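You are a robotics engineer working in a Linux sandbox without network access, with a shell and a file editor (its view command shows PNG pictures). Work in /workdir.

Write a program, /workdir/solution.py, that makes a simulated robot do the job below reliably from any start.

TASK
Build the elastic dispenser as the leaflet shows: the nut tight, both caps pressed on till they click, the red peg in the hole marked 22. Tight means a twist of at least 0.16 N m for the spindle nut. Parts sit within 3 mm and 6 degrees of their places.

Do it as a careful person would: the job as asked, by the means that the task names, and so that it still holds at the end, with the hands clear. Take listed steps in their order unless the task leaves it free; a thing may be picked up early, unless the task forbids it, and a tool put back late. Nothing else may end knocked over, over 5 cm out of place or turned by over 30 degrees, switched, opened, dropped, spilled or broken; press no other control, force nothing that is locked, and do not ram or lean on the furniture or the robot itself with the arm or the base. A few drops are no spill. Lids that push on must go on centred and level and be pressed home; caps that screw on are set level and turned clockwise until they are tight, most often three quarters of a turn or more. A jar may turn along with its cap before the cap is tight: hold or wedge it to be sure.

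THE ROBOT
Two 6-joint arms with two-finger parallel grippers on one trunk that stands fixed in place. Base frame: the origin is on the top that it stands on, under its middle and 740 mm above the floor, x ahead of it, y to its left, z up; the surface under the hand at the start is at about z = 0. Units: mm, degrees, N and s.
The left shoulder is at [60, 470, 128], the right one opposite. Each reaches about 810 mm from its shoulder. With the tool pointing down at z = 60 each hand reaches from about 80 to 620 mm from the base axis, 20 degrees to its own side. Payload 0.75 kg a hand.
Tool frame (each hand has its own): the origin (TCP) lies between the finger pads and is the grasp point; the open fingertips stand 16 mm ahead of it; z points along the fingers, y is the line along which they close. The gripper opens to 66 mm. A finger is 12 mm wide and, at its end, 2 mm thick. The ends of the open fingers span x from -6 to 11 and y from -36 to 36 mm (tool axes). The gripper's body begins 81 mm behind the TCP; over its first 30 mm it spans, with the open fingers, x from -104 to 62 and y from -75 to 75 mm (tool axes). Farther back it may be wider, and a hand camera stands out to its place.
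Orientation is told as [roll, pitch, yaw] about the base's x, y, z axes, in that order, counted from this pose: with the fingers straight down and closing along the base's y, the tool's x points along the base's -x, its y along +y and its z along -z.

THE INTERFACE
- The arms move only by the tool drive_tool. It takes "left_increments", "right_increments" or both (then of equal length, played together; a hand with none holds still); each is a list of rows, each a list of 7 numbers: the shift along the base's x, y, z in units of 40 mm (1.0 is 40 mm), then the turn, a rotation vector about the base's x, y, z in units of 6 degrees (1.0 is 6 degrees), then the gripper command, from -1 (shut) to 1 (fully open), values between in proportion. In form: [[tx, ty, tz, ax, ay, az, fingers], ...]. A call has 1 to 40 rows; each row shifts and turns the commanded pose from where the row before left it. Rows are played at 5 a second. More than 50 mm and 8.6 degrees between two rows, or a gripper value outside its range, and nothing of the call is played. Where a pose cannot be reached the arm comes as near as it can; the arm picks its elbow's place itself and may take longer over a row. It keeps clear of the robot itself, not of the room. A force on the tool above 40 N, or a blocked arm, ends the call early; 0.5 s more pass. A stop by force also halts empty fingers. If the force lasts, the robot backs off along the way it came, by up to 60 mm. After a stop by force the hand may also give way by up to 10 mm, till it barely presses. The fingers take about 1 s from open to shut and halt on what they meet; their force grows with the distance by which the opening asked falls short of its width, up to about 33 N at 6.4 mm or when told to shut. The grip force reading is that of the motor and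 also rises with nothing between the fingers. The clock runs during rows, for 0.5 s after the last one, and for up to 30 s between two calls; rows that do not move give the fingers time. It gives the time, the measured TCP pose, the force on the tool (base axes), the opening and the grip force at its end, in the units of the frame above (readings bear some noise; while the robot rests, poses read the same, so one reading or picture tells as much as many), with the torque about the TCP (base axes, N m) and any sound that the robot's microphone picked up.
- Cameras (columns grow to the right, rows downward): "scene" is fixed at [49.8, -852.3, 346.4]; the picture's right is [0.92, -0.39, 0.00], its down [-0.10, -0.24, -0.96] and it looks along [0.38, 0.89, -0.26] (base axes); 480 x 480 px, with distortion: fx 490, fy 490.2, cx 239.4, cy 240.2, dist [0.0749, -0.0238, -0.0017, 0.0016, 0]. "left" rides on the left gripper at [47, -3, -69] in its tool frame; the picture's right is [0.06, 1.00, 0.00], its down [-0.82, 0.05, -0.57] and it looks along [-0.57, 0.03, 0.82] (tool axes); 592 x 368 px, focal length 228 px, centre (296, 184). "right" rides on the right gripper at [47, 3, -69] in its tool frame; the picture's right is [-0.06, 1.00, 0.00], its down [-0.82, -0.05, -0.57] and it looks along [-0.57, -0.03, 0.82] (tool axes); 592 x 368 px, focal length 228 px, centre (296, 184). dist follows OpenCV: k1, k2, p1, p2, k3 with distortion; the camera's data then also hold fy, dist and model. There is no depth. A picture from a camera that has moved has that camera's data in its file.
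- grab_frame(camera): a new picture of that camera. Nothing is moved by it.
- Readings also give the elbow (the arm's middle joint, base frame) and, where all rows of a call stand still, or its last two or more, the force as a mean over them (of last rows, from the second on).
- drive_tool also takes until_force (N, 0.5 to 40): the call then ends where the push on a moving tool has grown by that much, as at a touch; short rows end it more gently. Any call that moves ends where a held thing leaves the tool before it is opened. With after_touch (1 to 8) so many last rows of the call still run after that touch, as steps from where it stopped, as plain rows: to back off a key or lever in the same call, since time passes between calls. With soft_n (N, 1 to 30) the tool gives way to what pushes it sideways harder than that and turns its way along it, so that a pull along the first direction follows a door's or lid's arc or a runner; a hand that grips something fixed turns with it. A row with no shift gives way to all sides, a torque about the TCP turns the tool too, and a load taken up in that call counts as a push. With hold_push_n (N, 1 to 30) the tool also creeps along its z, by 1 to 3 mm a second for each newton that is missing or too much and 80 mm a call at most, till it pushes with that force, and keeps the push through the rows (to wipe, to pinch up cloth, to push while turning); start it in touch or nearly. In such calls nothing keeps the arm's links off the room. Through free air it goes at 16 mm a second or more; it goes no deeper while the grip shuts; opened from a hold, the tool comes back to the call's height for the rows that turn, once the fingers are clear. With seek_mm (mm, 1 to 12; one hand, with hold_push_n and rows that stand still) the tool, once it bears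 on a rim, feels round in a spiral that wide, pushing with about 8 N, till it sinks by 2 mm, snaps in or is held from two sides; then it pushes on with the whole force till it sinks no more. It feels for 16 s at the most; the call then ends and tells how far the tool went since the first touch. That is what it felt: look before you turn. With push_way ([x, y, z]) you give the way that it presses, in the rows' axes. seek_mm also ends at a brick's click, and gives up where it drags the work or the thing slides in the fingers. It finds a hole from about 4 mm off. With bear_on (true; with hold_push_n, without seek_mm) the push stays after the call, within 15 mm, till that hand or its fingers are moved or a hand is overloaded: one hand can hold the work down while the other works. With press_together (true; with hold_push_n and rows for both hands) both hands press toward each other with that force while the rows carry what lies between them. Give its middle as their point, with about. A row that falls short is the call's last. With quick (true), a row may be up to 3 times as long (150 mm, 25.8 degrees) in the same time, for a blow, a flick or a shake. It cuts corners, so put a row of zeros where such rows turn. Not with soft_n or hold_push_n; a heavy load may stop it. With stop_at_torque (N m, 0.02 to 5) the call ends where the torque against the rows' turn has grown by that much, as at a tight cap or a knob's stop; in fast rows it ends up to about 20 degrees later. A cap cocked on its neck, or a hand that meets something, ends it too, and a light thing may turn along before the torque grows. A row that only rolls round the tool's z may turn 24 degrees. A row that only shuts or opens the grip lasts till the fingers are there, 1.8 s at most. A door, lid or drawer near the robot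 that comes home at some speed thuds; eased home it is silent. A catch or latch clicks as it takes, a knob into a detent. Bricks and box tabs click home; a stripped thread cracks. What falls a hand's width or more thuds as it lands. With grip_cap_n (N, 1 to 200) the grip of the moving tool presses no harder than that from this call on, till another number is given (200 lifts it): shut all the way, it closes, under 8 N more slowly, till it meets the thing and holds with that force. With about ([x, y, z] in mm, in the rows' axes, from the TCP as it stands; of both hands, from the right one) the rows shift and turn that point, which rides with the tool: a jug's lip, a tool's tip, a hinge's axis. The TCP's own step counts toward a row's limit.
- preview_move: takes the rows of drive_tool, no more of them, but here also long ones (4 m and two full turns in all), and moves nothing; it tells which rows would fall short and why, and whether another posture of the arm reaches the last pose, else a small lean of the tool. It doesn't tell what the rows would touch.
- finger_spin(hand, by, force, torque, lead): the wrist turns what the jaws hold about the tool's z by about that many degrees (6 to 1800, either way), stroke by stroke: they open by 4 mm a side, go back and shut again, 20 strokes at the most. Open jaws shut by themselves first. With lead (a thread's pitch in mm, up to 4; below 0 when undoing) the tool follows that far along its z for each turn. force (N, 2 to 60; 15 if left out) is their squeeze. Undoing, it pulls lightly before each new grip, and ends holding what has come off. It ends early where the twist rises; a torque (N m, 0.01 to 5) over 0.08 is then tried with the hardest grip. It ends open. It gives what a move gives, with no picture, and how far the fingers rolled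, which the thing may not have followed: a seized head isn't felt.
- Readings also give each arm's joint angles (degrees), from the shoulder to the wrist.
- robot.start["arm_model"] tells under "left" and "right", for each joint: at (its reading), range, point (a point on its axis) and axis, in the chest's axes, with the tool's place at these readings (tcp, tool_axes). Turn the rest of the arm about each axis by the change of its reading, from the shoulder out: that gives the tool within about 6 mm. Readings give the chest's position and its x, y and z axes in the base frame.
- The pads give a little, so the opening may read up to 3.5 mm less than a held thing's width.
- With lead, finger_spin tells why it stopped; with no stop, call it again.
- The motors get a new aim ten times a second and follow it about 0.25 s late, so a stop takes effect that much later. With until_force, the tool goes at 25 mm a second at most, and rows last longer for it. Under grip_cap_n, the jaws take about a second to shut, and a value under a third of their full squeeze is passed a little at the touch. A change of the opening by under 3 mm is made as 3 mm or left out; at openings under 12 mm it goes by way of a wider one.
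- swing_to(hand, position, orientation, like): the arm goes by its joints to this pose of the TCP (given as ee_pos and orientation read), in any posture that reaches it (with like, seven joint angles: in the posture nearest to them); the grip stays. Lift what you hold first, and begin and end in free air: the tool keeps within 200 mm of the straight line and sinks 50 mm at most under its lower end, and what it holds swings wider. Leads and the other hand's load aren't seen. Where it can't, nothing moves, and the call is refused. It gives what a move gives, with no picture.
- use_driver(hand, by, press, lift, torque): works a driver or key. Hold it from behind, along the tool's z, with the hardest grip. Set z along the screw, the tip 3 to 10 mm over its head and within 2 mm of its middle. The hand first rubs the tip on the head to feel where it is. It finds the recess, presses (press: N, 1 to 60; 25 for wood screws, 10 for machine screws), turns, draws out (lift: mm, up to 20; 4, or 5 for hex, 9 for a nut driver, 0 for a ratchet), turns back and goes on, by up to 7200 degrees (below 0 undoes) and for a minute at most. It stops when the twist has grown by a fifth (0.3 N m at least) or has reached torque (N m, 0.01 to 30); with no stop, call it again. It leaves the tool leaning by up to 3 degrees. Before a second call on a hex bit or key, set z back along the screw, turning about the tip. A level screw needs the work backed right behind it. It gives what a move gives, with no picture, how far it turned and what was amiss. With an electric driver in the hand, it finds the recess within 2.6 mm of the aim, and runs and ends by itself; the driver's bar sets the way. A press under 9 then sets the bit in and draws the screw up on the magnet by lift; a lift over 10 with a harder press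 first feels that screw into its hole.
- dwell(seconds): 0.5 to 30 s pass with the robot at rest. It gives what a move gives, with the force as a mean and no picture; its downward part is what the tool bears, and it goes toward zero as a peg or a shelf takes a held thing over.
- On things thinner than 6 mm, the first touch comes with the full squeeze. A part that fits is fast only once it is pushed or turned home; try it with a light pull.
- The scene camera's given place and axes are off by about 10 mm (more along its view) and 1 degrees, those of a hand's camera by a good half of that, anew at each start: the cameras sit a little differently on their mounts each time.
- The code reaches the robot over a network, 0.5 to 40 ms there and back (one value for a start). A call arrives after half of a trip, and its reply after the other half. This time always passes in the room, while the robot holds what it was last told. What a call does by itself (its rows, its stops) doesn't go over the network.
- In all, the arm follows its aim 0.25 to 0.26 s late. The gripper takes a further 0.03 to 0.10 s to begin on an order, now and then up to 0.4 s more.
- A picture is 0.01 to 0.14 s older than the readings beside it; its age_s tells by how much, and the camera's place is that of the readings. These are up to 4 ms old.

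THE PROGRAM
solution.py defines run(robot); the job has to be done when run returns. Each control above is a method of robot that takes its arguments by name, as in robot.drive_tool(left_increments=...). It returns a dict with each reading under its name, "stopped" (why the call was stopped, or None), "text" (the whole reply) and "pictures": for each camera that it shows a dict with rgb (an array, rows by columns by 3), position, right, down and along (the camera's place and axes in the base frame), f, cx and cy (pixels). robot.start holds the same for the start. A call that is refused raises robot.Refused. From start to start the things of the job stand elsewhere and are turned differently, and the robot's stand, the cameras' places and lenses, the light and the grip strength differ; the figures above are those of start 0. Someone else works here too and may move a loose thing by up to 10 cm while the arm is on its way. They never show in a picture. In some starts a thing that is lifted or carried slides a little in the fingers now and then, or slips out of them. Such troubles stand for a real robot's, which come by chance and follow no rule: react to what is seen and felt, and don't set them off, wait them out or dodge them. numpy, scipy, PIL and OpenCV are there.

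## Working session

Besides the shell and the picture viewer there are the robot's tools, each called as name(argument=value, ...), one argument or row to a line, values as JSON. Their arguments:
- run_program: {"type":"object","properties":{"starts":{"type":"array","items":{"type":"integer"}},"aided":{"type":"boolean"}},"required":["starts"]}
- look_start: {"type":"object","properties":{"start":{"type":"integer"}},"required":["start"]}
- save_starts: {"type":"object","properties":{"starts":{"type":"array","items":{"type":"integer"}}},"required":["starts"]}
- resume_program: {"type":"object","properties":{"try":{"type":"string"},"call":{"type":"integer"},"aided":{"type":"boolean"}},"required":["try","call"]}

Start 0 reads:
clock: 0.0
left_ee_pos: [310.5, 169.4, 234.5]
left_orientation: [0.9, 0.7, -0.2]
left_contact_force: [0.3, 0.3, -0.6]
left_wrist_torque: [-0.01, -0.01, 0.04]
left_width: 65.9
left_finger_force: 0.0
left_joint angles: [50.2, 7.0, 0.0, 80.0, 0.1, 94.2, 49.9]
left_elbow: [121.0, 396.0, 419.1]
right_ee_pos: [334.7, -108.4, 233.5]
right_orientation: [-0.8, 0.8, 0.6]
right_contact_force: [0.4, -0.5, 0.0]
right_wrist_torque: [-0.03, -0.01, -0.01]
right_width: 65.9
right_finger_force: 0.0
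right_joint angles: [52.7, 20.6, 0.0, 60.7, 0.2, 99.9, 52.1]
right_elbow: [158.1, -341.9, 388.0]
chest position: [0.1, 0.2, 127.9]
chest axes: [[1.0, -0.0002, 0.0], [0.0002, 1.0, 0.0], [0.0, 0.0, 1.0]]
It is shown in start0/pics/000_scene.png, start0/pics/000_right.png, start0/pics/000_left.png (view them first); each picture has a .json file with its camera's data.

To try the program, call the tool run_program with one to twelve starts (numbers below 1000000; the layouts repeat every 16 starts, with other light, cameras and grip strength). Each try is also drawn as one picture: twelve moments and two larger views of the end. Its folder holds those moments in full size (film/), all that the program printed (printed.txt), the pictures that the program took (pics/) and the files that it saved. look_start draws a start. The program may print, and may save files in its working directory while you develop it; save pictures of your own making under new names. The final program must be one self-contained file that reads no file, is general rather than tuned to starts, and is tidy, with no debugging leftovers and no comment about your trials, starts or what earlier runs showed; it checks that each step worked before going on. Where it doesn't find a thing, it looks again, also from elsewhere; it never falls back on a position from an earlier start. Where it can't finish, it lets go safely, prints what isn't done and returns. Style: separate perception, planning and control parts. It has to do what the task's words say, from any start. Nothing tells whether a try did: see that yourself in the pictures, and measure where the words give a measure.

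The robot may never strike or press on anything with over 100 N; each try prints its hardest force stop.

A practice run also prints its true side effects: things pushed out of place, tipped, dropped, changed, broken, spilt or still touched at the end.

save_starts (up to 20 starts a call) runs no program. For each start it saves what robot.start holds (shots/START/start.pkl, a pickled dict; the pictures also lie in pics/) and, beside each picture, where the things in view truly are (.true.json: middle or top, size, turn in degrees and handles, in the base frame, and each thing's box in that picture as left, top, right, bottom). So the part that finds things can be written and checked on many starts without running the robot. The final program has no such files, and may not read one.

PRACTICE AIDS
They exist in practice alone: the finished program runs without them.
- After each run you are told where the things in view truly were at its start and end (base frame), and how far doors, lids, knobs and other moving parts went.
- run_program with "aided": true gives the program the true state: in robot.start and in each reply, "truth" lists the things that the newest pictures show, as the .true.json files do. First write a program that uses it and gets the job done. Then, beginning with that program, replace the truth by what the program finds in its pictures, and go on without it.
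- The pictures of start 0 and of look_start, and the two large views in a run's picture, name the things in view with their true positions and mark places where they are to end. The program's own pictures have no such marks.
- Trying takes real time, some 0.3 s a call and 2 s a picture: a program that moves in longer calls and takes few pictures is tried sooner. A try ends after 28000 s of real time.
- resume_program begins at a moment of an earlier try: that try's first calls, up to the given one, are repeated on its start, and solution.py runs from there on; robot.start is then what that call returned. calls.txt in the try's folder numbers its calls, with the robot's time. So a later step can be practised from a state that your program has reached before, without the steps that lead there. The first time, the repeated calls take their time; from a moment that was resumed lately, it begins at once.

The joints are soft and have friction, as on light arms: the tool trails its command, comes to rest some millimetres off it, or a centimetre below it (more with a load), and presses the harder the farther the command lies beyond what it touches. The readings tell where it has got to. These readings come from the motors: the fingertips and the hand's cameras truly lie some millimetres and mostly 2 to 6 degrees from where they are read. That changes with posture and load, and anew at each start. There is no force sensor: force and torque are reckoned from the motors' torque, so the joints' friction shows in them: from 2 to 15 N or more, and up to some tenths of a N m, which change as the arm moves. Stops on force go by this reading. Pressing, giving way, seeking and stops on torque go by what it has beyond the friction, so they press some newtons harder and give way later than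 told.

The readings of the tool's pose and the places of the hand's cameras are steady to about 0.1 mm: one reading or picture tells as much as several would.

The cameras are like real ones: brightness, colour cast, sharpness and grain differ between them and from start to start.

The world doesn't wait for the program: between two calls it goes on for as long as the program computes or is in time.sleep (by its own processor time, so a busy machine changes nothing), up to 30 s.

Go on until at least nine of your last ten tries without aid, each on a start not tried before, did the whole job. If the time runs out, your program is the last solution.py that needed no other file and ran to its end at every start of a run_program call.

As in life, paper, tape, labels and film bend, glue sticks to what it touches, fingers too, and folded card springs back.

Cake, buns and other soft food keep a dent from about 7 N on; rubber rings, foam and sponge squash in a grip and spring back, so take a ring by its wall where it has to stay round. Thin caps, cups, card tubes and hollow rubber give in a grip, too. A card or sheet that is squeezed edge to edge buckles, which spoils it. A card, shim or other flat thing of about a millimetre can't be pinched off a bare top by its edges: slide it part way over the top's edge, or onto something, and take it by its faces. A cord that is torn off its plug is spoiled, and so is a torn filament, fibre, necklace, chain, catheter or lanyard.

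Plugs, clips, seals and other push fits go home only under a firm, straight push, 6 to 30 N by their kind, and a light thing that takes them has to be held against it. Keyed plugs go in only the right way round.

```bash
cd /workdir; ls -laR . | head -50; cat start0/pics/*.json
```

```text
.:
total 16
drwxr-xr-x  4 agent agent 4096 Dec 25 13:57 .
drwxr-xr-x 22 root  root  4096 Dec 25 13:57 ..
drwxr-xr-x  2 agent agent 4096 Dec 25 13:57 pics
drwxr-xr-x  3 agent agent 4096 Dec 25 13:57 start0

./pics:
total 8
drwxr-xr-x 2 agent agent 4096 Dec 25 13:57 .
drwxr-xr-x 4 agent agent 4096 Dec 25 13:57 ..

./start0:
total 12
drwxr-xr-x 3 agent agent 4096 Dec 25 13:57 .
drwxr-xr-x 4 agent agent 4096 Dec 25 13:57 ..
drwxr-xr-x 2 agent agent 4096 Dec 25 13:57 pics

./start0/pics:
total 936
drwxr-xr-x 2 agent agent   4096 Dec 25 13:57 .
drwxr-xr-x 3 agent agent   4096 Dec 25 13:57 ..
-rw-r--r-- 1 agent agent    194 Jan  1  1970 000_left.json
-rw-r--r-- 1 agent agent 280616 Jan  1  1970 000_left.png
-rw-r--r-- 1 agent agent    198 Jan  1  1970 000_right.json
-rw-r--r-- 1 agent agent 297181 Jan  1  1970 000_right.png
-rw-r--r-- 1 agent agent    274 Jan  1  1970 000_scene.json
-rw-r--r-- 1 agent agent 355716 Jan  1  1970 000_scene.png
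{"position": [264.3, 164.3, 304.5], "right": [-0.0556, 0.9983, 0.0147], "down": [0.824, 0.0375, 0.5653], "along": [0.5638, 0.0436, -0.8248], "f": 227.5, "cx": 296.0, "cy": 184.0, "age_s": 0.039}{"position": [289.1, -105.4, 301.9], "right": [0.0496, 0.9986, -0.0154], "down": [0.8253, -0.0322, 0.5639], "along": [0.5626, -0.0407, -0.8257], "f": 227.5, "cx": 296.0, "cy": 184.0, "age_s": 0.049}{"position": [49.8, -852.3, 346.4], "right": [0.9191, -0.3939, 0.0], "down": [-0.1043, -0.2434, -0.9643], "along": [0.3799, 0.8863, -0.2648], "f": 490.0, "cx": 239.4, "cy": 240.2, "fy": 490.2, "dist": [0.0749, -0.0238, -0.0017, 0.0016, 0], "model": "radial", "age_s": 0.034}
```

View /workdir/start0/pics/000_scene.png

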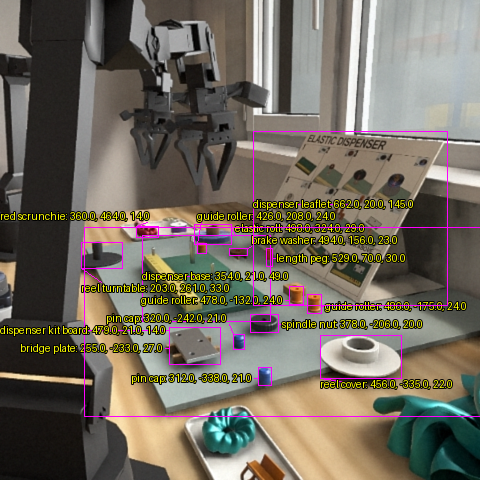

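View /workdir/start0/pics/000_right.png

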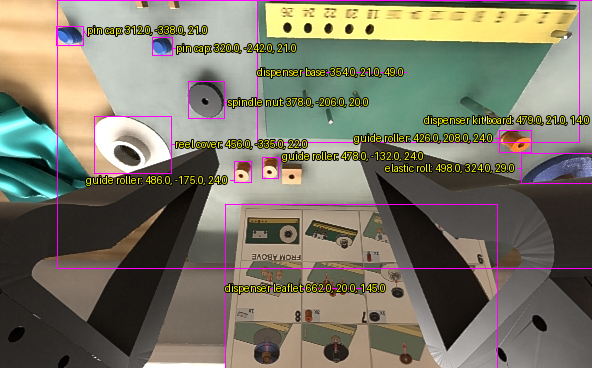

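View /workdir/start0/pics/000_left.png

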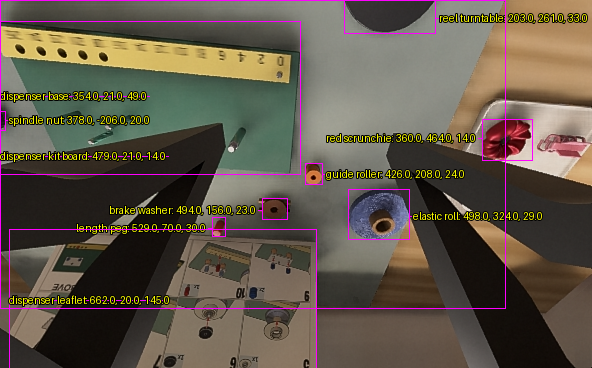

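save_starts(
  starts=[0,1,2,3,4,5,6,7,8,9,10,11,12,13,14,15],
)

```text
shots/0: start.pkl, pics/000_scene.true.json, pics/000_right.true.json, pics/000_left.true.json
shots/1: start.pkl, pics/000_scene.true.json, pics/000_right.true.json, pics/000_left.true.json
shots/2: start.pkl, pics/000_scene.true.json, pics/000_right.true.json, pics/000_left.true.json
shots/3: start.pkl, pics/000_scene.true.json, pics/000_right.true.json, pics/000_left.true.json
shots/4: start.pkl, pics/000_scene.true.json, pics/000_right.true.json, pics/000_left.true.json
shots/5: start.pkl, pics/000_scene.true.json, pics/000_right.true.json, pics/000_left.true.json
shots/6: start.pkl, pics/000_scene.true.json, pics/000_right.true.json, pics/000_left.true.json
shots/7: start.pkl, pics/000_scene.true.json, pics/000_right.true.json, pics/000_left.true.json
shots/8: start.pkl, pics/000_scene.true.json, pics/000_right.true.json, pics/000_left.true.json
shots/9: start.pkl, pics/000_scene.true.json, pics/000_right.true.json, pics/000_left.true.json
shots/10: start.pkl, pics/000_scene.true.json, pics/000_right.true.json, pics/000_left.true.json
shots/11: start.pkl, pics/000_scene.true.json, pics/000_right.true.json, pics/000_left.true.json
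shots/12: start.pkl, pics/000_scene.true.json, pics/000_right.true.json, pics/000_left.true.json
shots/13: start.pkl, pics/000_scene.true.json, pics/000_right.true.json, pics/000_left.true.json
shots/14: start.pkl, pics/000_scene.true.json, pics/000_right.true.json, pics/000_left.true.json
shots/15: start.pkl, pics/000_scene.true.json, pics/000_right.true.json, pics/000_left.true.json
```

```bash
cd /workdir; nproc; free -g; python3 -c "import numpy, scipy, cv2, PIL, sys; print(sys.version, numpy.__version__, scipy.__version__, cv2.__version__, PIL.__version__)"; pip list 2>/dev/null
```

```text
2
               total        used        free      shared  buff/cache   available
Mem:               3           0           3           0           0           3
Swap:              0           0           0
3.13.15 (main, Aug  5 2026, 12:25:43) [GCC 15.3.0] 2.3.5 1.16.1 4.12.0 12.3.0
```

```bash
cd /workdir; ls -R shots/0; for f in shots/0/pics/*.true.json; do echo $f; python3 -m json.tool --compact $f; done; python3 -c "
import pickle
d=pickle.load(open('shots/0/start.pkl','rb'))
for k,v in d.items():
    if k=='pictures':
        for c,p in v.items(): print(c,{a:(b if a!='rgb' else b.shape) for a,b in p.items()})
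    else: print(k,repr(v))
"
```

```text
shots/0:
pics
start.pkl

shots/0/pics:
000_left.json
000_left.png
000_left.true.json
000_right.json
000_right.png
000_right.true.json
000_scene.json
000_scene.png
000_scene.true.json
shots/0/pics/000_left.true.json
{"time_s":0.0,"things":[{"name":"dispenser base","centre":[354.0,21.0,49.0],"size":[310.0,150.0,74.0],"yaw":-90.0,"tilt":0,"foot_top_z":[12.0,86.0],"box":[0,21,300,174]},{"name":"brake washer","centre":[494.0,156.0,23.0],"size":[38.0,38.0,6.0],"yaw":-90.0,"tilt":0,"foot_top_z":[20.0,26.0],"box":[262,198,287,219]},{"name":"reel turntable","centre":[203.0,261.0,33.0],"size":[104.0,104.0,41.0],"yaw":77.0,"tilt":0,"foot_top_z":[12.0,53.0],"box":[344,0,435,33]},{"name":"elastic roll","centre":[498.0,324.0,29.0],"size":[94.0,94.0,34.0],"yaw":-114.0,"tilt":0,"foot_top_z":[12.0,46.0],"box":[348,189,409,239]},{"name":"reel cover","centre":[456.0,-335.0,22.0],"size":[104.0,104.0,20.0],"yaw":14.0,"tilt":0,"foot_top_z":[12.0,32.0]},{"name":"guide roller","centre":[486.0,-175.0,24.0],"size":[21.0,21.0,24.0],"yaw":-4.0,"tilt":0,"foot_top_z":[12.0,36.0]},{"name":"guide roller","centre":[426.0,208.0,24.0],"size":[21.0,21.0,24.0],"yaw":-87.0,"tilt":0,"foot_top_z":[12.0,36.0],"box":[305,163,322,184]},{"name":"guide roller","centre":[478.0,-132.0,24.0],"size":[21.0,21.0,24.0],"yaw":-94.0,"tilt":0,"foot_top_z":[12.0,36.0]},{"name":"bridge plate","centre":[255.0,-233.0,27.0],"size":[86.0,44.0,5.0],"yaw":-90.0,"tilt":0,"foot_top_z":[24.0,29.0]},{"name":"length peg","centre":[529.0,70.0,30.0],"size":[14.0,14.0,36.0],"yaw":-141.0,"tilt":0,"foot_top_z":[12.0,48.0],"box":[212,217,225,236]},{"name":"spindle nut","centre":[378.0,-206.0,20.0],"size":[42.0,42.0,16.0],"yaw":-179.0,"tilt":0,"foot_top_z":[12.0,28.0],"box":[0,111,5,130]},{"name":"pin cap","centre":[312.0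,-338.0,21.0],"size":[15.0,15.0,17.0],"yaw":111.0,"tilt":0,"foot_top_z":[12.0,29.0]},{"name":"pin cap","centre":[320.0,-242.0,21.0],"size":[15.0,15.0,17.0],"yaw":-32.0,"tilt":0,"foot_top_z":[12.0,29.0]},{"name":"dispenser kit board","centre":[479.0,21.0,14.0],"size":[720.0,580.0,27.0],"yaw":-90.0,"tilt":0,"foot_top_z":[0.0,27.0],"box":[0,0,505,308]},{"name":"red scrunchie","centre":[360.0,464.0,14.0],"corners":[[386.0,451.0,13.0],[376.0,486.0,13.0],[334.0,477.0,14.0],[347.0,439.0,13.0]],"top_z":26.0,"own_corners":[[337.0,480.0,14.0],[340.0,444.0,13.0],[384.0,446.0,13.0],[383.0,480.0,14.0]],"lies_open":0.71,"box":[482,119,532,160]},{"name":"dispenser leaflet","centre":[662.0,20.0,145.0],"size":[420.0,193.0,265.0],"yaw":-90.0,"tilt":0,"foot_top_z":[12.0,277.0],"box":[9,229,316,368]}]}
shots/0/pics/000_right.true.json
{"time_s":0.0,"things":[{"name":"dispenser base","centre":[354.0,21.0,49.0],"size":[310.0,150.0,74.0],"yaw":-90.0,"tilt":0,"foot_top_z":[12.0,86.0],"box":[257,0,579,142]},{"name":"brake washer","centre":[494.0,156.0,23.0],"size":[38.0,38.0,6.0],"yaw":-90.0,"tilt":0,"foot_top_z":[20.0,26.0]},{"name":"reel turntable","centre":[203.0,261.0,33.0],"size":[104.0,104.0,41.0],"yaw":77.0,"tilt":0,"foot_top_z":[12.0,53.0]},{"name":"elastic roll","centre":[498.0,324.0,29.0],"size":[94.0,94.0,34.0],"yaw":-114.0,"tilt":0,"foot_top_z":[12.0,46.0],"box":[521,153,592,183]},{"name":"reel cover","centre":[456.0,-335.0,22.0],"size":[104.0,104.0,20.0],"yaw":14.0,"tilt":0,"foot_top_z":[12.0,32.0],"box":[94,116,171,173]},{"name":"guide roller","centre":[486.0,-175.0,24.0],"size":[21.0,21.0,24.0],"yaw":-4.0,"tilt":0,"foot_top_z":[12.0,36.0],"box":[234,161,251,182]},{"name":"guide roller","centre":[426.0,208.0,24.0],"size":[21.0,21.0,24.0],"yaw":-87.0,"tilt":0,"foot_top_z":[12.0,36.0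],"box":[499,130,531,152]},{"name":"guide roller","centre":[478.0,-132.0,24.0],"size":[21.0,21.0,24.0],"yaw":-94.0,"tilt":0,"foot_top_z":[12.0,36.0],"box":[262,157,278,178]},{"name":"bridge plate","centre":[255.0,-233.0,27.0],"size":[86.0,44.0,5.0],"yaw":-90.0,"tilt":0,"foot_top_z":[24.0,29.0]},{"name":"length peg","centre":[529.0,70.0,30.0],"size":[14.0,14.0,36.0],"yaw":-141.0,"tilt":0,"foot_top_z":[12.0,48.0]},{"name":"spindle nut","centre":[378.0,-206.0,20.0],"size":[42.0,42.0,16.0],"yaw":-179.0,"tilt":0,"foot_top_z":[12.0,28.0],"box":[188,81,224,118]},{"name":"pin cap","centre":[312.0,-338.0,21.0],"size":[15.0,15.0,17.0],"yaw":111.0,"tilt":0,"foot_top_z":[12.0,29.0],"box":[56,26,83,45]},{"name":"pin cap","centre":[320.0,-242.0,21.0],"size":[15.0,15.0,17.0],"yaw":-32.0,"tilt":0,"foot_top_z":[12.0,29.0],"box":[152,37,172,55]},{"name":"dispenser kit board","centre":[479.0,21.0,14.0],"size":[720.0,580.0,27.0],"yaw":-90.0,"tilt":0,"foot_top_z":[0.0,27.0],"box":[57,0,592,268]},{"name":"red scrunchie","centre":[360.0,464.0,14.0],"corners":[[386.0,451.0,13.0],[376.0,486.0,13.0],[334.0,477.0,14.0],[347.0,439.0,13.0]],"top_z":26.0,"own_corners":[[337.0,480.0,14.0],[340.0,444.0,13.0],[384.0,446.0,13.0],[383.0,480.0,14.0]],"lies_open":0.71},{"name":"dispenser leaflet","centre":[662.0,20.0,145.0],"size":[420.0,193.0,265.0],"yaw":-90.0,"tilt":0,"foot_top_z":[12.0,277.0],"box":[225,204,497,368]}]}
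shots/0/pics/000_scene.true.json
{"time_s":0.0,"things":[{"name":"dispenser base","centre":[354.0,21.0,49.0],"size":[310.0,150.0,74.0],"yaw":-90.0,"tilt":0,"foot_top_z":[12.0,86.0],"box":[142,235,270,321]},{"name":"brake washer","centre":[494.0,156.0,23.0],"size":[38.0,38.0,6.0],"yaw":-90.0,"tilt":0,"foot_top_z":[20.0,26.0],"box":[229,248,247,255]},{"name":"reel turntable","centre":[203.0,261.0,33.0],"size":[104.0,104.0,41.0],"yaw":77.0,"tilt":0,"foot_top_z":[12.0,53.0],"box":[81,242,122,268]},{"name":"elastic roll","centre":[498.0,324.0,29.0],"size":[94.0,94.0,34.0],"yaw":-114.0,"tilt":0,"foot_top_z":[12.0,46.0],"box":[194,224,231,244]},{"name":"reel cover","centre":[456.0,-335.0,22.0],"size":[104.0,104.0,20.0],"yaw":14.0,"tilt":0,"foot_top_z":[12.0,32.0],"box":[320,335,401,378]},{"name":"guide roller","centre":[486.0,-175.0,24.0],"size":[21.0,21.0,24.0],"yaw":-4.0,"tilt":0,"foot_top_z":[12.0,36.0],"box":[307,294,321,313]},{"name":"guide roller","centre":[426.0,208.0,24.0],"size":[21.0,21.0,24.0],"yaw":-87.0,"tilt":0,"foot_top_z":[12.0,36.0],"box":[197,243,206,253]},{"name":"guide roller","centre":[478.0,-132.0,24.0],"size":[21.0,21.0,24.0],"yaw":-94.0,"tilt":0,"foot_top_z":[12.0,36.0],"box":[289,286,303,304]},{"name":"bridge plate","centre":[255.0,-233.0,27.0],"size":[86.0,44.0,5.0],"yaw":-90.0,"tilt":0,"foot_top_z":[24.0,29.0],"box":[169,327,220,364]},{"name":"length peg","centre":[529.0,70.0,30.0],"size":[14.0,14.0,36.0],"yaw":-141.0,"tilt":0,"foot_top_z":[12.0,48.0],"box":[266,248,272,266]},{"name":"spindle nut","centre":[378.0,-206.0,20.0],"size":[42.0,42.0,16.0],"yaw":-179.0,"tilt":0,"foot_top_z":[12.0,28.0],"box":[250,314,278,332]},{"name":"pin cap","centre":[312.0,-338.0,21.0],"size":[15.0,15.0,17.0],"yaw":111.0,"tilt":0,"foot_top_z":[12.0,29.0],"box":[258,367,271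,385]},{"name":"pin cap","centre":[320.0,-242.0,21.0],"size":[15.0,15.0,17.0],"yaw":-32.0,"tilt":0,"foot_top_z":[12.0,29.0],"box":[233,334,244,349]},{"name":"dispenser kit board","centre":[479.0,21.0,14.0],"size":[720.0,580.0,27.0],"yaw":-90.0,"tilt":0,"foot_top_z":[0.0,27.0],"box":[84,227,483,416]},{"name":"red scrunchie","centre":[360.0,464.0,14.0],"corners":[[386.0,451.0,13.0],[376.0,486.0,13.0],[334.0,477.0,14.0],[347.0,439.0,13.0]],"top_z":26.0,"own_corners":[[337.0,480.0,14.0],[340.0,444.0,13.0],[384.0,446.0,13.0],[383.0,480.0,14.0]],"lies_open":0.71,"box":[136,226,158,237]},{"name":"dispenser leaflet","centre":[662.0,20.0,145.0],"size":[420.0,193.0,265.0],"yaw":-90.0,"tilt":0,"foot_top_z":[12.0,277.0],"box":[253,131,447,305]}]}
stopped None
text 'clock: 0.0\nleft_ee_pos: [310.5, 169.4, 234.5]\nleft_orientation: [0.9, 0.7, -0.2]\nleft_contact_force: [0.3, 0.3, -0.6]\nleft_wrist_torque: [-0.01, -0.01, 0.04]\nleft_width: 65.9\nleft_finger_force: 0.0\nleft_joint angles: [50.2, 7.0, 0.0, 80.0, 0.1, 94.2, 49.9]\nleft_elbow: [121.0, 396.0, 419.1]\nright_ee_pos: [334.7, -108.4, 233.5]\nright_orientation: [-0.8, 0.8, 0.6]\nright_contact_force: [0.4, -0.5, 0.0]\nright_wrist_torque: [-0.03, -0.01, -0.01]\nright_width: 65.9\nright_finger_force: 0.0\nright_joint angles: [52.7, 20.6, 0.0, 60.7, 0.2, 99.9, 52.1]\nright_elbow: [158.1, -341.9, 388.0]\nchest position: [0.1, 0.2, 127.9]\nchest axes: [[1.0, -0.0002, 0.0], [0.0002, 1.0, 0.0], [0.0, 0.0, 1.0]]'
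clock 0.0
left_ee_pos [310.5, 169.4, 234.5]
left_orientation [0.9, 0.7, -0.2]
left_contact_force [0.3, 0.3, -0.6]
left_wrist_torque [-0.01, -0.01, 0.04]
left_width 65.9
left_finger_force 0.0
left_joint angles [50.2, 7.0, 0.0, 80.0, 0.1, 94.2, 49.9]
left_elbow [121.0, 396.0, 419.1]
right_ee_pos [334.7, -108.4, 233.5]
right_orientation [-0.8, 0.8, 0.6]
right_contact_force [0.4, -0.5, 0.0]
right_wrist_torque [-0.03, -0.01, -0.01]
right_width 65.9
right_finger_force 0.0
right_joint angles [52.7, 20.6, 0.0, 60.7, 0.2, 99.9, 52.1]
right_elbow [158.1, -341.9, 388.0]
chest position [0.1, 0.2, 127.9]
chest axes [[1.0, -0.0002, 0.0], [0.0002, 1.0, 0.0], [0.0, 0.0, 1.0]]
scene {'position': array([  49.8, -852.3,  346.4]), 'right': array([ 0.9191, -0.3939,  0.    ]), 'down': array([-0.1043, -0.2434, -0.9643]), 'along': array([ 0.3799,  0.8863, -0.2648]), 'f': 490.0, 'cx': 239.4, 'cy': 240.2, 'fy': 490.2, 'dist': array([ 0.0749, -0.0238, -0.0017,  0.0016,  0.    ]), 'model': 'radial', 'age_s': 0.034, 'rgb': (480, 480, 3)}
right {'position': array([ 289.1, -105.4,  301.9]), 'right': array([ 0.0496,  0.9986, -0.0154]), 'down': array([ 0.8253, -0.0322,  0.5639]), 'along': array([ 0.5626, -0.0407, -0.8257]), 'f': 227.5, 'cx': 296.0, 'cy': 184.0, 'age_s': 0.049, 'rgb': (368, 592, 3)}
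left {'position': array([264.3, 164.3, 304.5]), 'right': array([-0.0556,  0.9983,  0.0147]), 'down': array([0.824 , 0.0375, 0.5653]), 'along': array([ 0.5638,  0.0436, -0.8248]), 'f': 227.5, 'cx': 296.0, 'cy': 184.0, 'age_s': 0.039, 'rgb': (368, 592, 3)}
arm_model {'left': {'at': [50.19, 7.02, 0.0, 79.96, 0.05, 94.18, 49.91], 'range': [[-175.0, 175.0], [-104.0, 70.0], [0.0, 0.0], [2.0, 178.0], [-175.0, 175.0], [-105.0, 126.0], [-175.0, 175.0]], 'point': [[60.0, 470.0, -48.0], [60.0, 470.0, 0.0], [60.0, 470.0, 0.0], [121.3, 396.5, 290.5], [249.2, 243.0, 301.1], [313.1, 166.3, 306.3], [311.7, 167.9, 201.6]], 'axis': [[0.0, 0.0, -1.0], [0.7681, 0.6403, 0.0], [0.0, 0.0, 0.0], [0.7681, 0.6403, 0.0], [-0.6394, 0.7671, -0.0527], [0.7682, 0.6402, -0.0009], [0.0136, -0.015, 0.9998]], 'slides': [False, False, False, False, False, False, False], 'tcp': [310.5, 169.3, 106.6], 'tool_axes': [[-0.9999, 0.0039, 0.0129], [0.0041, 0.9999, 0.0149], [-0.0128, 0.015, -0.9998]]}, 'right': {'at': [52.69, 20.61, 0.0, 60.69, 0.21, 99.86, 52.11], 'range': [[-175.0, 175.0], [-104.0, 70.0], [0.0, 0.0], [2.0, 178.0], [-175.0, 175.0], [-105.0, 126.0], [-175.0, 175.0]], 'point': [[60.0, -470.0, -48.0], [60.0, -470.0, 0.0], [60.0, -470.0, 0.0], [157.8, -341.7, 259.9], [277.6, -184.4, 290.1], [337.5, -105.8, 305.2], [336.0, -107.3, 200.5]], 'axis': [[0.0, 0.0, 1.0], [-0.7954, 0.6061, 0.0], [0.0, 0.0, 0.0], [-0.7954, 0.6061, 0.0], [0.5991, 0.7862, 0.1513], [-0.7957, 0.6057, 0.0036], [-0.0151, -0.0139, -0.9998]], 'slides': [False, False, False, False, False, False, False], 'tcp': [334.6, -108.6, 105.5], 'tool_axes': [[-0.9998, -0.0099, 0.0144], [-0.0101, 0.9999, -0.0137], [-0.0143, -0.0139, -0.9998]]}}
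```

```bash
cd /workdir; mkdir -p tmp; cat > tmp/mont.py <<'E'
import cv2, numpy as np, sys
def mont(files, cols, out, scale=1.0):
    ims=[cv2.imread(f) if isinstance(f,str) else f for f in files]
    ims=[cv2.resize(i,None,fx=scale,fy=scale,interpolation=cv2.INTER_AREA if scale<1 else cv2.INTER_CUBIC) for i in ims]
    h=max(i.shape[0] for i in ims); w=max(i.shape[1] for i in ims)
    rows=(len(ims)+cols-1)//cols
    M=np.zeros((rows*h,cols*w,3),np.uint8)
    for k,i in enumerate(ims):
        M[(k//cols)*h:(k//cols)*h+i.shape[0],(k%cols)*w:(k%cols)*w+i.shape[1]]=i
    cv2.imwrite(out,M)
if __name__=='__main__':
    mont(sys.argv[4:],int(sys.argv[2]),sys.argv[1],float(sys.argv[3]))
E
python3 tmp/mont.py tmp/m.png 4 1 $(for i in 0 1 2 3 4 5 6 7 8 9 10 11 12 13 14 15; do echo shots/$i/pics/000_scene.png; done)
python3 - <<'E'
import json
for s in range(16):
    t=json.load(open(f'/workdir/shots/{s}/pics/000_scene.true.json'))['things']
    print(s, '; '.join(f"{x['name']} {[int(v) for v in x['centre']]} {x.get('yaw')}" for x in t))
E
```

```text
0 dispenser base [354, 21, 49] -90.0; brake washer [494, 156, 23] -90.0; reel turntable [203, 261, 33] 77.0; elastic roll [498, 324, 29] -114.0; reel cover [456, -335, 22] 14.0; guide roller [486, -175, 24] -4.0; guide roller [426, 208, 24] -87.0; guide roller [478, -132, 24] -94.0; bridge plate [255, -233, 27] -90.0; length peg [529, 70, 30] -141.0; spindle nut [378, -206, 20] -179.0; pin cap [312, -338, 21] 111.0; pin cap [320, -242, 21] -32.0; dispenser kit board [479, 21, 14] -90.0; red scrunchie [360, 464, 14] None; dispenser leaflet [662, 20, 145] -90.0
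1 dispenser base [360, 30, 49] -90.0; brake washer [500, 165, 23] -90.0; reel turntable [279, 351, 33] 108.0; elastic roll [472, 273, 29] -7.0; reel cover [460, -206, 22] 8.0; guide roller [493, -65, 24] -23.0; guide roller [517, -115, 24] -6.0; guide roller [500, -21, 24] -90.0; bridge plate [263, -225, 27] -90.0; length peg [462, 65, 30] 77.0; spindle nut [355, -170, 20] -90.0; pin cap [374, -302, 21] 61.0; pin cap [371, -365, 9] 57.0; dispenser kit board [485, 30, 14] -90.0; teal scrunchie [235, -408, 14] None; dispenser leaflet [669, 30, 145] -90.0
2 dispenser base [352, -3, 49] -88.0; brake washer [500, 115, 23] -90.0; reel turntable [286, 284, 33] -73.0; elastic roll [484, 290, 29] 161.0; reel cover [457, -320, 22] -74.0; guide roller [508, 24, 24] 83.0; guide roller [510, -27, 24] 31.0; guide roller [461, -95, 24] -70.0; bridge plate [263, -275, 27] -90.0; length peg [463, -213, 30] 12.0; spindle nut [330, -279, 20] 76.0; pin cap [364, -347, 21] 119.0; pin cap [328, -403, 9] 119.0; dispenser kit board [485, -20, 14] -90.0; teal scrunchie [235, -458, 14] None; dispenser leaflet [669, -20, 145] -90.0
3 dispenser base [360, 80, 49] -90.0; brake washer [500, 215, 23] -90.0; reel turntable [179, 309, 30] -109.0; elastic roll [414, 422, 29] 4.0; reel cover [476, -252, 22] -25.0; guide roller [468, 268, 24] 159.0; guide roller [409, 296, 24] 36.0; guide roller [532, 49, 24] 163.0; bridge plate [263, -175, 27] -90.0; length peg [457, 169, 30] 113.0; spindle nut [323, -302, 8] -170.0; pin cap [348, -131, 21] 21.0; pin cap [383, -227, 21] -113.0; red scrunchie [360, 514, 14] None; ribbon reel [450, 514, 15] -90.0; dispenser kit board [485, 80, 14] -90.0
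4 dispenser base [336, 47, 49] -73.0; brake washer [500, 165, 23] -90.0; reel turntable [259, 317, 33] -118.0; elastic roll [492, 343, 29] 41.0; reel cover [503, -275, 22] 143.0; guide roller [432, -151, 24] 39.0; guide roller [500, 37, 24] -90.0; guide roller [504, -132, 24] -173.0; bridge plate [263, -225, 27] -90.0; length peg [483, 109, 30] -52.0; spindle nut [371, -329, 20] 57.0; pin cap [312, -360, 9] 146.0; pin cap [362, -230, 21] -166.0; dispenser kit board [485, 30, 14] -90.0; dispenser leaflet [669, 30, 145] -90.0; red scrunchie [360, 464, 14] None
5 dispenser base [347, -75, 49] -90.0; brake washer [485, 61, 23] -90.0; reel turntable [255, 162, 33] -99.0; elastic roll [413, 208, 29] 101.0; reel cover [496, -398, 22] -114.0; guide roller [498, -35, 24] -100.0; guide roller [445, -257, 24] -110.0; guide roller [521, -159, 24] -122.0; bridge plate [252, -331, 27] -90.0; length peg [452, -99, 30] 152.0; spindle nut [358, -450, 10] -25.0; pin cap [314, -331, 21] 146.0; pin cap [302, -422, 21] 163.0; dispenser kit board [472, -74, 14] -90.0; teal scrunchie [235, -508, 14] None; dispenser leaflet [655, -72, 145] -90.0
6 dispenser base [355, 30, 49] -91.0; brake washer [498, 162, 23] -91.0; reel turntable [285, 287, 33] -91.0; elastic roll [487, 366, 29] -170.0; reel cover [421, -341, 20] 80.0; guide roller [511, 48, 24] -127.0; guide roller [525, -119, 24] 17.0; guide roller [490, -48, 24] 45.0; bridge plate [252, -223, 27] -91.0; length peg [459, -103, 30] 153.0; spindle nut [358, -168, 20] 56.0; pin cap [312, -239, 21] -79.0; pin cap [307, -201, 21] 164.0; dispenser kit board [480, 28, 14] -91.0; teal scrunchie [235, -408, 14] None; dispenser leaflet [664, 23, 145] -91.0
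7 dispenser base [329, 16, 49] 91.0; brake washer [480, 161, 23] -88.0; reel turntable [233, 268, 33] 111.0; elastic roll [382, 358, 29] 20.0; reel cover [446, -299, 22] -151.0; guide roller [402, 213, 24] 45.0; guide roller [485, 243, 24] -84.0; guide roller [526, -23, 24] 20.0; bridge plate [260, -239, 27] -88.0; length peg [533, -179, 30] -162.0; spindle nut [350, -180, 20] -88.0; pin cap [348, -336, 21] -95.0; pin cap [310, -315, 21] -131.0; dispenser kit board [471, 25, 14] -88.0; dispenser leaflet [654, 33, 145] -88.0; teal scrunchie [235, -408, 14] None
8 dispenser base [360, -20, 49] -90.0; brake washer [500, 115, 23] -90.0; reel turntable [247, 281, 33] -49.0; elastic roll [446, 265, 29] 28.0; reel cover [468, -304, 22] 170.0; guide roller [490, 58, 24] 88.0; guide roller [327, 177, 24] -24.0; guide roller [469, -60, 24] 151.0; bridge plate [263, -275, 27] -90.0; length peg [518, -66, 30] -44.0; spindle nut [325, -257, 20] 89.0; pin cap [308, -329, 21] -73.0; pin cap [305, -397, 9] -112.0; dispenser kit board [485, -20, 14] -90.0; dispenser leaflet [669, -20, 145] -90.0; red scrunchie [360, 414, 14] None
9 dispenser base [352, 53, 49] -86.0; brake washer [499, 154, 23] -91.0; reel turntable [180, 239, 30] 82.0; elastic roll [382, 317, 29] -24.0; reel cover [456, -335, 22] 108.0; guide roller [529, 80, 24] -172.0; guide roller [496, 42, 24] -91.0; guide roller [472, -51, 24] 124.0; bridge plate [255, -232, 27] -91.0; length peg [519, -160, 30] 47.0; spindle nut [348, -179, 20] -91.0; pin cap [308, -337, 21] -42.0; pin cap [348, -319, 21] -14.0; dispenser kit board [482, 19, 14] -91.0; dispenser leaflet [666, 15, 145] -91.0; teal scrunchie [235, -408, 14] None
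10 dispenser base [359, 20, 49] -89.0; brake washer [497, 157, 23] -89.0; reel turntable [263, 289, 33] 87.0; elastic roll [476, 314, 29] -10.0; reel cover [486, -249, 22] 31.0; guide roller [490, 24, 24] 147.0; guide roller [469, -141, 24] -60.0; guide roller [472, -51, 24] -177.0; bridge plate [265, -236, 27] -89.0; length peg [538, -120, 30] 103.0; spindle nut [365, -333, 20] 108.0; pin cap [311, -188, 21] 159.0; pin cap [333, -266, 21] -154.0; dispenser kit board [484, 22, 14] -89.0; teal scrunchie [235, -408, 14] None; dispenser leaflet [667, 24, 145] -89.0
11 dispenser base [351, -25, 49] -91.0; brake washer [494, 107, 23] -91.0; reel turntable [278, 255, 33] -103.0; elastic roll [447, 268, 29] 92.0; reel cover [504, -336, 22] 93.0; guide roller [489, 164, 24] 179.0; guide roller [524, -203, 24] 144.0; guide roller [519, -68, 24] 153.0; bridge plate [249, -278, 27] -91.0; length peg [498, -112, 30] 92.0; spindle nut [335, -271, 20] 138.0; pin cap [307, -357, 21] -70.0; pin cap [345, -378, 21] -133.0; dispenser kit board [476, -27, 14] -91.0; dispenser leaflet [660, -31, 145] -91.0; teal scrunchie [235, -458, 14] None
12 dispenser base [360, 30, 49] -90.0; brake washer [500, 165, 23] -90.0; reel turntable [190, 269, 32] -71.0; elastic roll [458, 362, 29] 96.0; reel cover [481, -298, 22] -49.0; guide roller [461, 18, 24] 102.0; guide roller [476, -173, 24] 138.0; guide roller [526, -99, 24] 85.0; bridge plate [263, -225, 27] -90.0; length peg [483, 95, 30] -157.0; spindle nut [362, -210, 20] 84.0; pin cap [364, -351, 9] -7.0; pin cap [332, -324, 21] -84.0; dispenser kit board [485, 30, 14] -90.0; teal scrunchie [235, -408, 14] None; dispenser leaflet [669, 30, 145] -90.0
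13 dispenser base [360, -20, 49] -90.0; brake washer [500, 115, 23] -90.0; reel turntable [248, 246, 33] 145.0; elastic roll [443, 326, 29] 91.0; reel cover [527, -336, 22] 83.0; guide roller [490, -75, 24] 130.0; guide roller [481, -25, 24] 5.0; guide roller [536, 47, 24] -19.0; bridge plate [263, -275, 27] -90.0; length peg [449, -225, 30] -43.0; spindle nut [343, -226, 20] -90.0; pin cap [336, -287, 21] 115.0; pin cap [322, -321, 21] -38.0; dispenser kit board [485, -20, 14] -90.0; teal scrunchie [235, -458, 14] None; dispenser leaflet [669, -20, 145] -90.0
14 dispenser base [360, 30, 49] -90.0; brake washer [500, 165, 23] -90.0; reel turntable [249, 367, 33] -122.0; elastic roll [399, 306, 29] 14.0; reel cover [439, -287, 22] 172.0; guide roller [500, 95, 24] -90.0; guide roller [483, 20, 24] 92.0; guide roller [508, -46, 24] 12.0; bridge plate [263, -225, 27] -90.0; length peg [460, -149, 30] -12.0; spindle nut [355, -170, 20] -90.0; pin cap [309, -266, 21] -109.0; pin cap [345, -266, 21] 43.0; dispenser kit board [485, 30, 14] -90.0; dispenser leaflet [669, 30, 145] -90.0; teal scrunchie [235, -408, 14] None
15 dispenser base [356, -30, 49] -91.0; brake washer [499, 102, 23] -91.0; reel turntable [279, 270, 33] -79.0; elastic roll [416, 261, 29] -80.0; reel cover [431, -320, 22] 91.0; guide roller [413, 147, 24] 89.0; guide roller [401, -225, 24] -26.0; guide roller [522, -126, 24] -7.0; bridge plate [253, -282, 27] -91.0; length peg [494, -233, 30] 17.0; spindle nut [326, -279, 20] 33.0; pin cap [315, -400, 9] 37.0; pin cap [325, -365, 21] -18.0; dispenser kit board [481, -32, 14] -91.0; teal scrunchie [235, -458, 14] None; small dish [235, -500, 5] -90.0
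```

View /workdir/tmp/m.png

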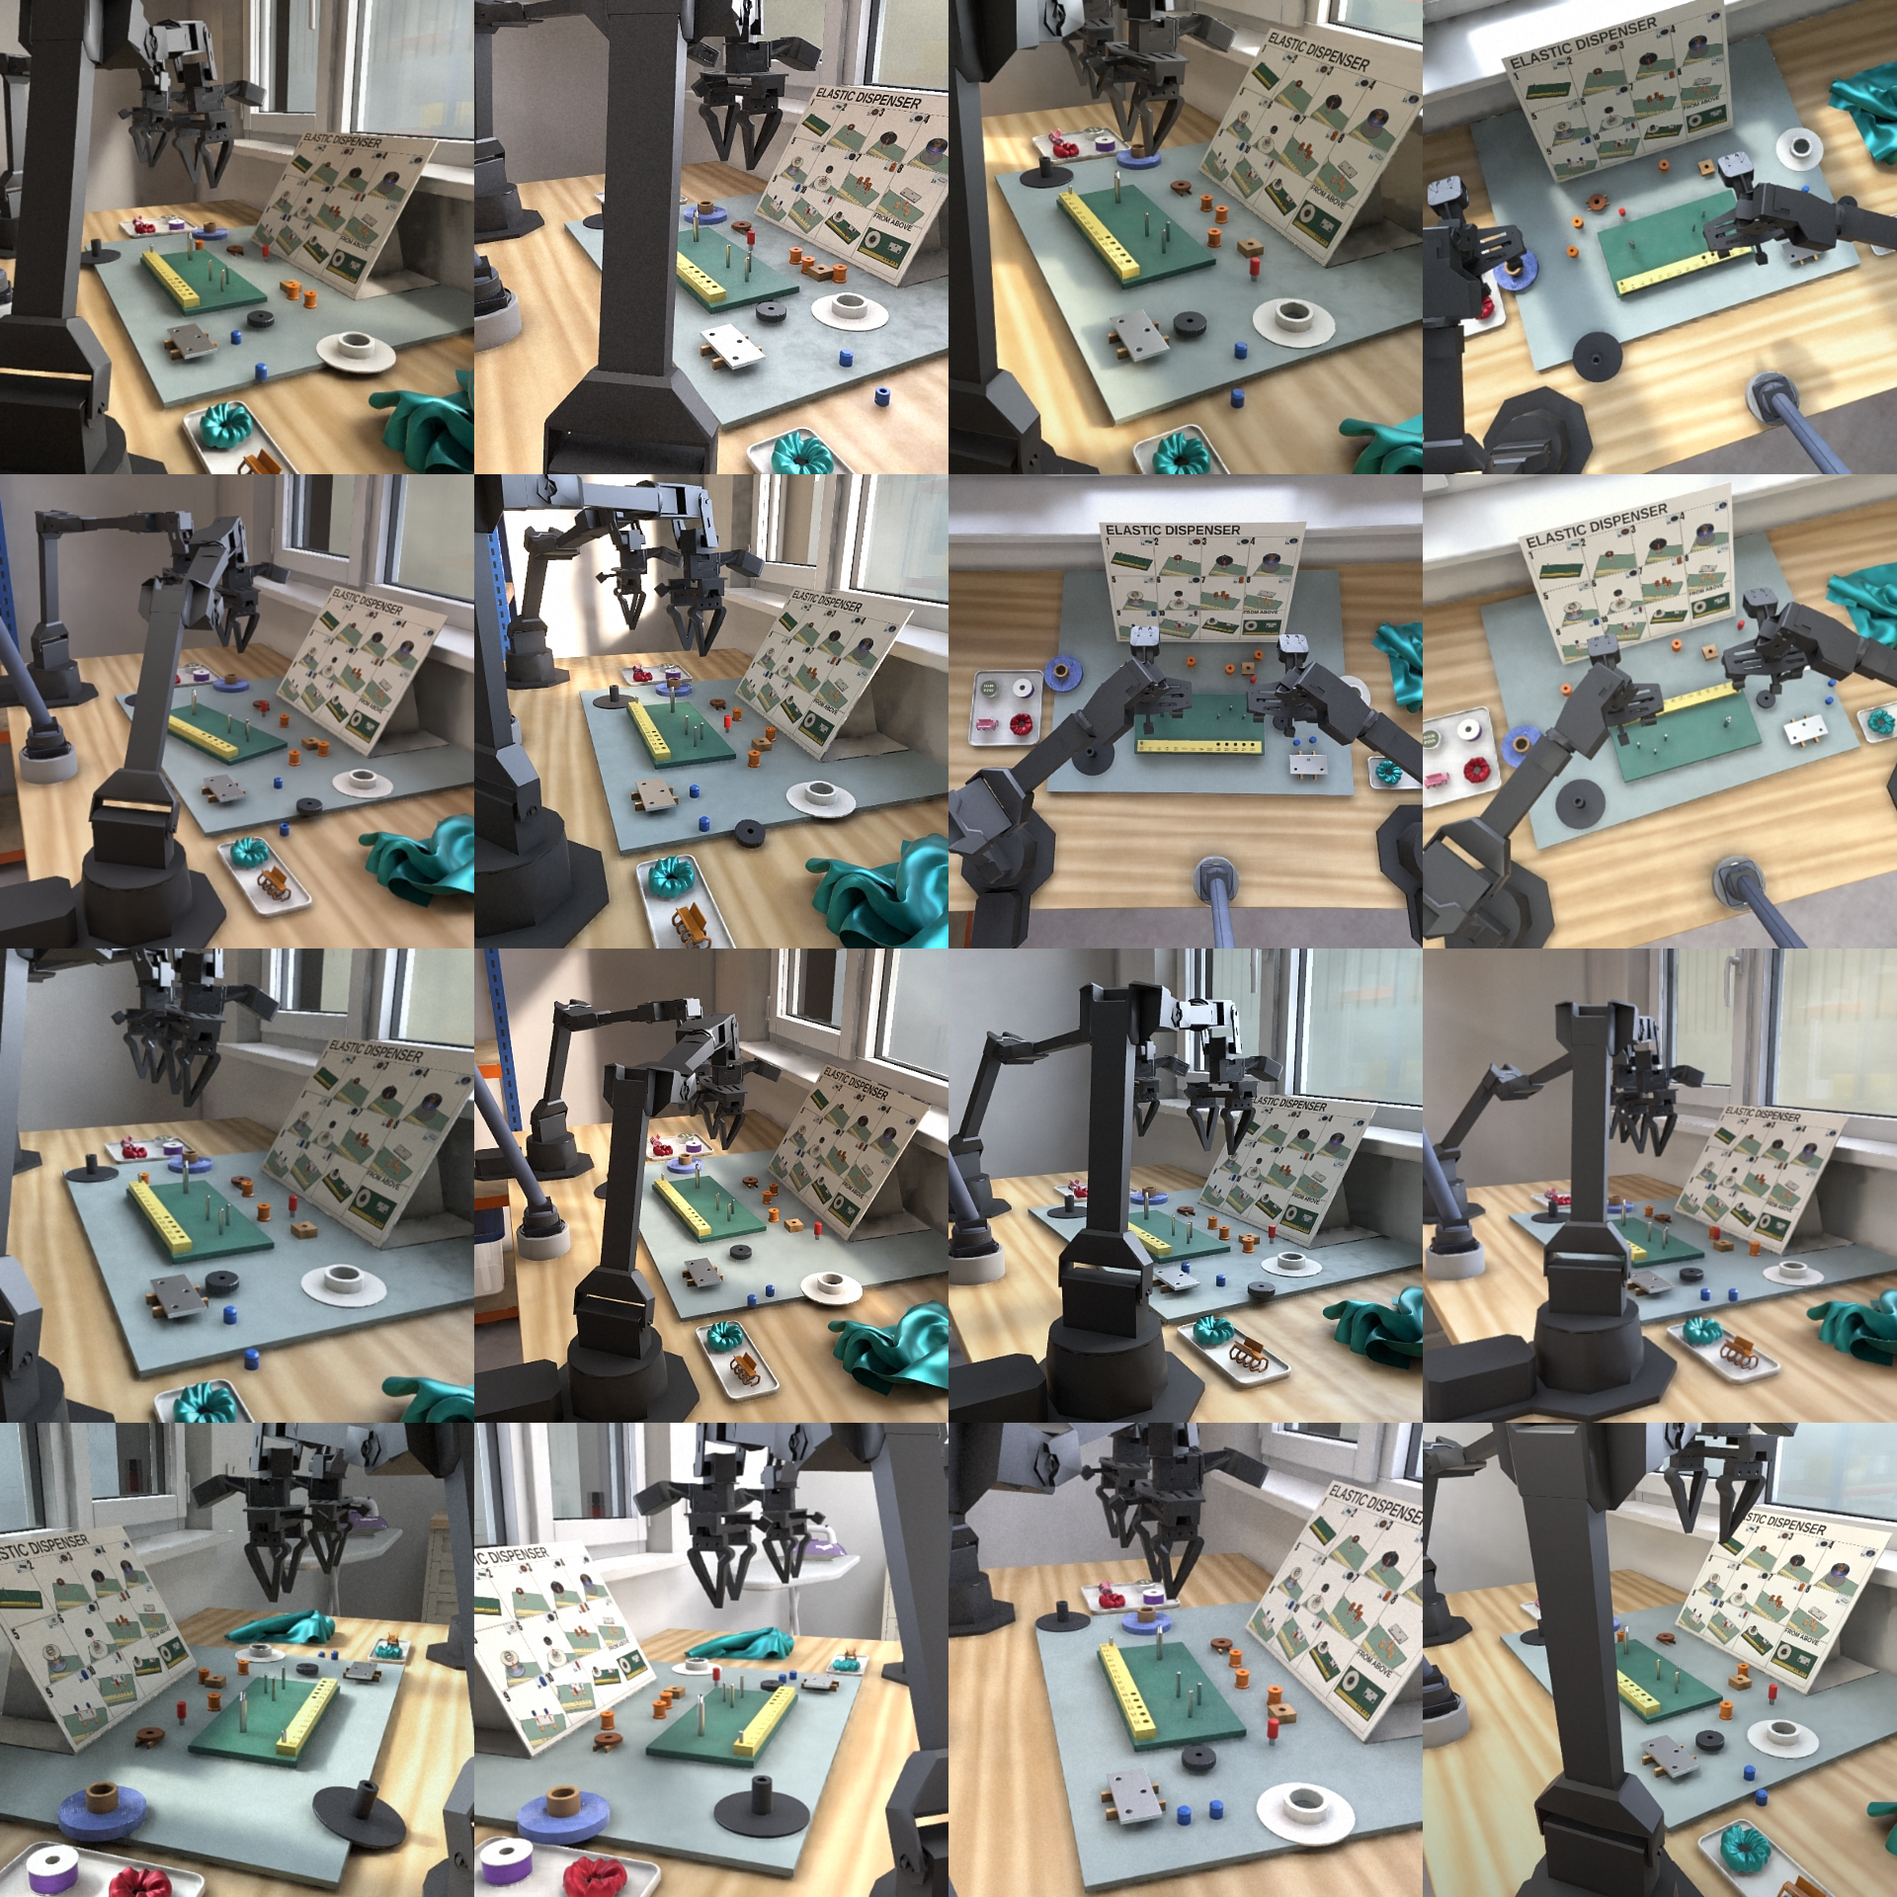

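```bash
cd /workdir; cat > solution.py <<'E'
import numpy as np, cv2
from scipy.spatial.transform import Rotation as Rot
R0=np.diag([-1.,1,-1])
def run(robot):
    st=robot.start
    cmd={h:[np.array(st[h+'_ee_pos']),Rot.from_euler('xyz',st[h+'_orientation'],degrees=True)] for h in('left','right')}
    def go(h,p,rpy,g=1):
        p=np.array(p,float); R=Rot.from_euler('xyz',rpy,degrees=True)
        d=p-cmd[h][0]; w=(R*cmd[h][1].inv()).as_rotvec(degrees=True)
        n=int(max(np.linalg.norm(d)/30,np.linalg.norm(w)/6,1))+1
        rows=[list(d/n/40)+list(w/n/6)+[g]]*n+[[0]*6+[g]]*2
        r=robot.drive_tool(**{h+'_increments':rows})
        cmd[h]=[p,R]
        print(r['text'], list(r.keys()), r.get('pictures',{}).keys())
        return r
    go('right',[300,-300,250],[0,0,0])
    for y in (150,20,-90):
        for z,x in ((250,470),(150,440)):
            go('left',[x,y,z],[0,-45,0])
            r=robot.grab_frame(camera='left')
            print(r['text'],list(r.keys()))
E
```

```text
(no output)
```

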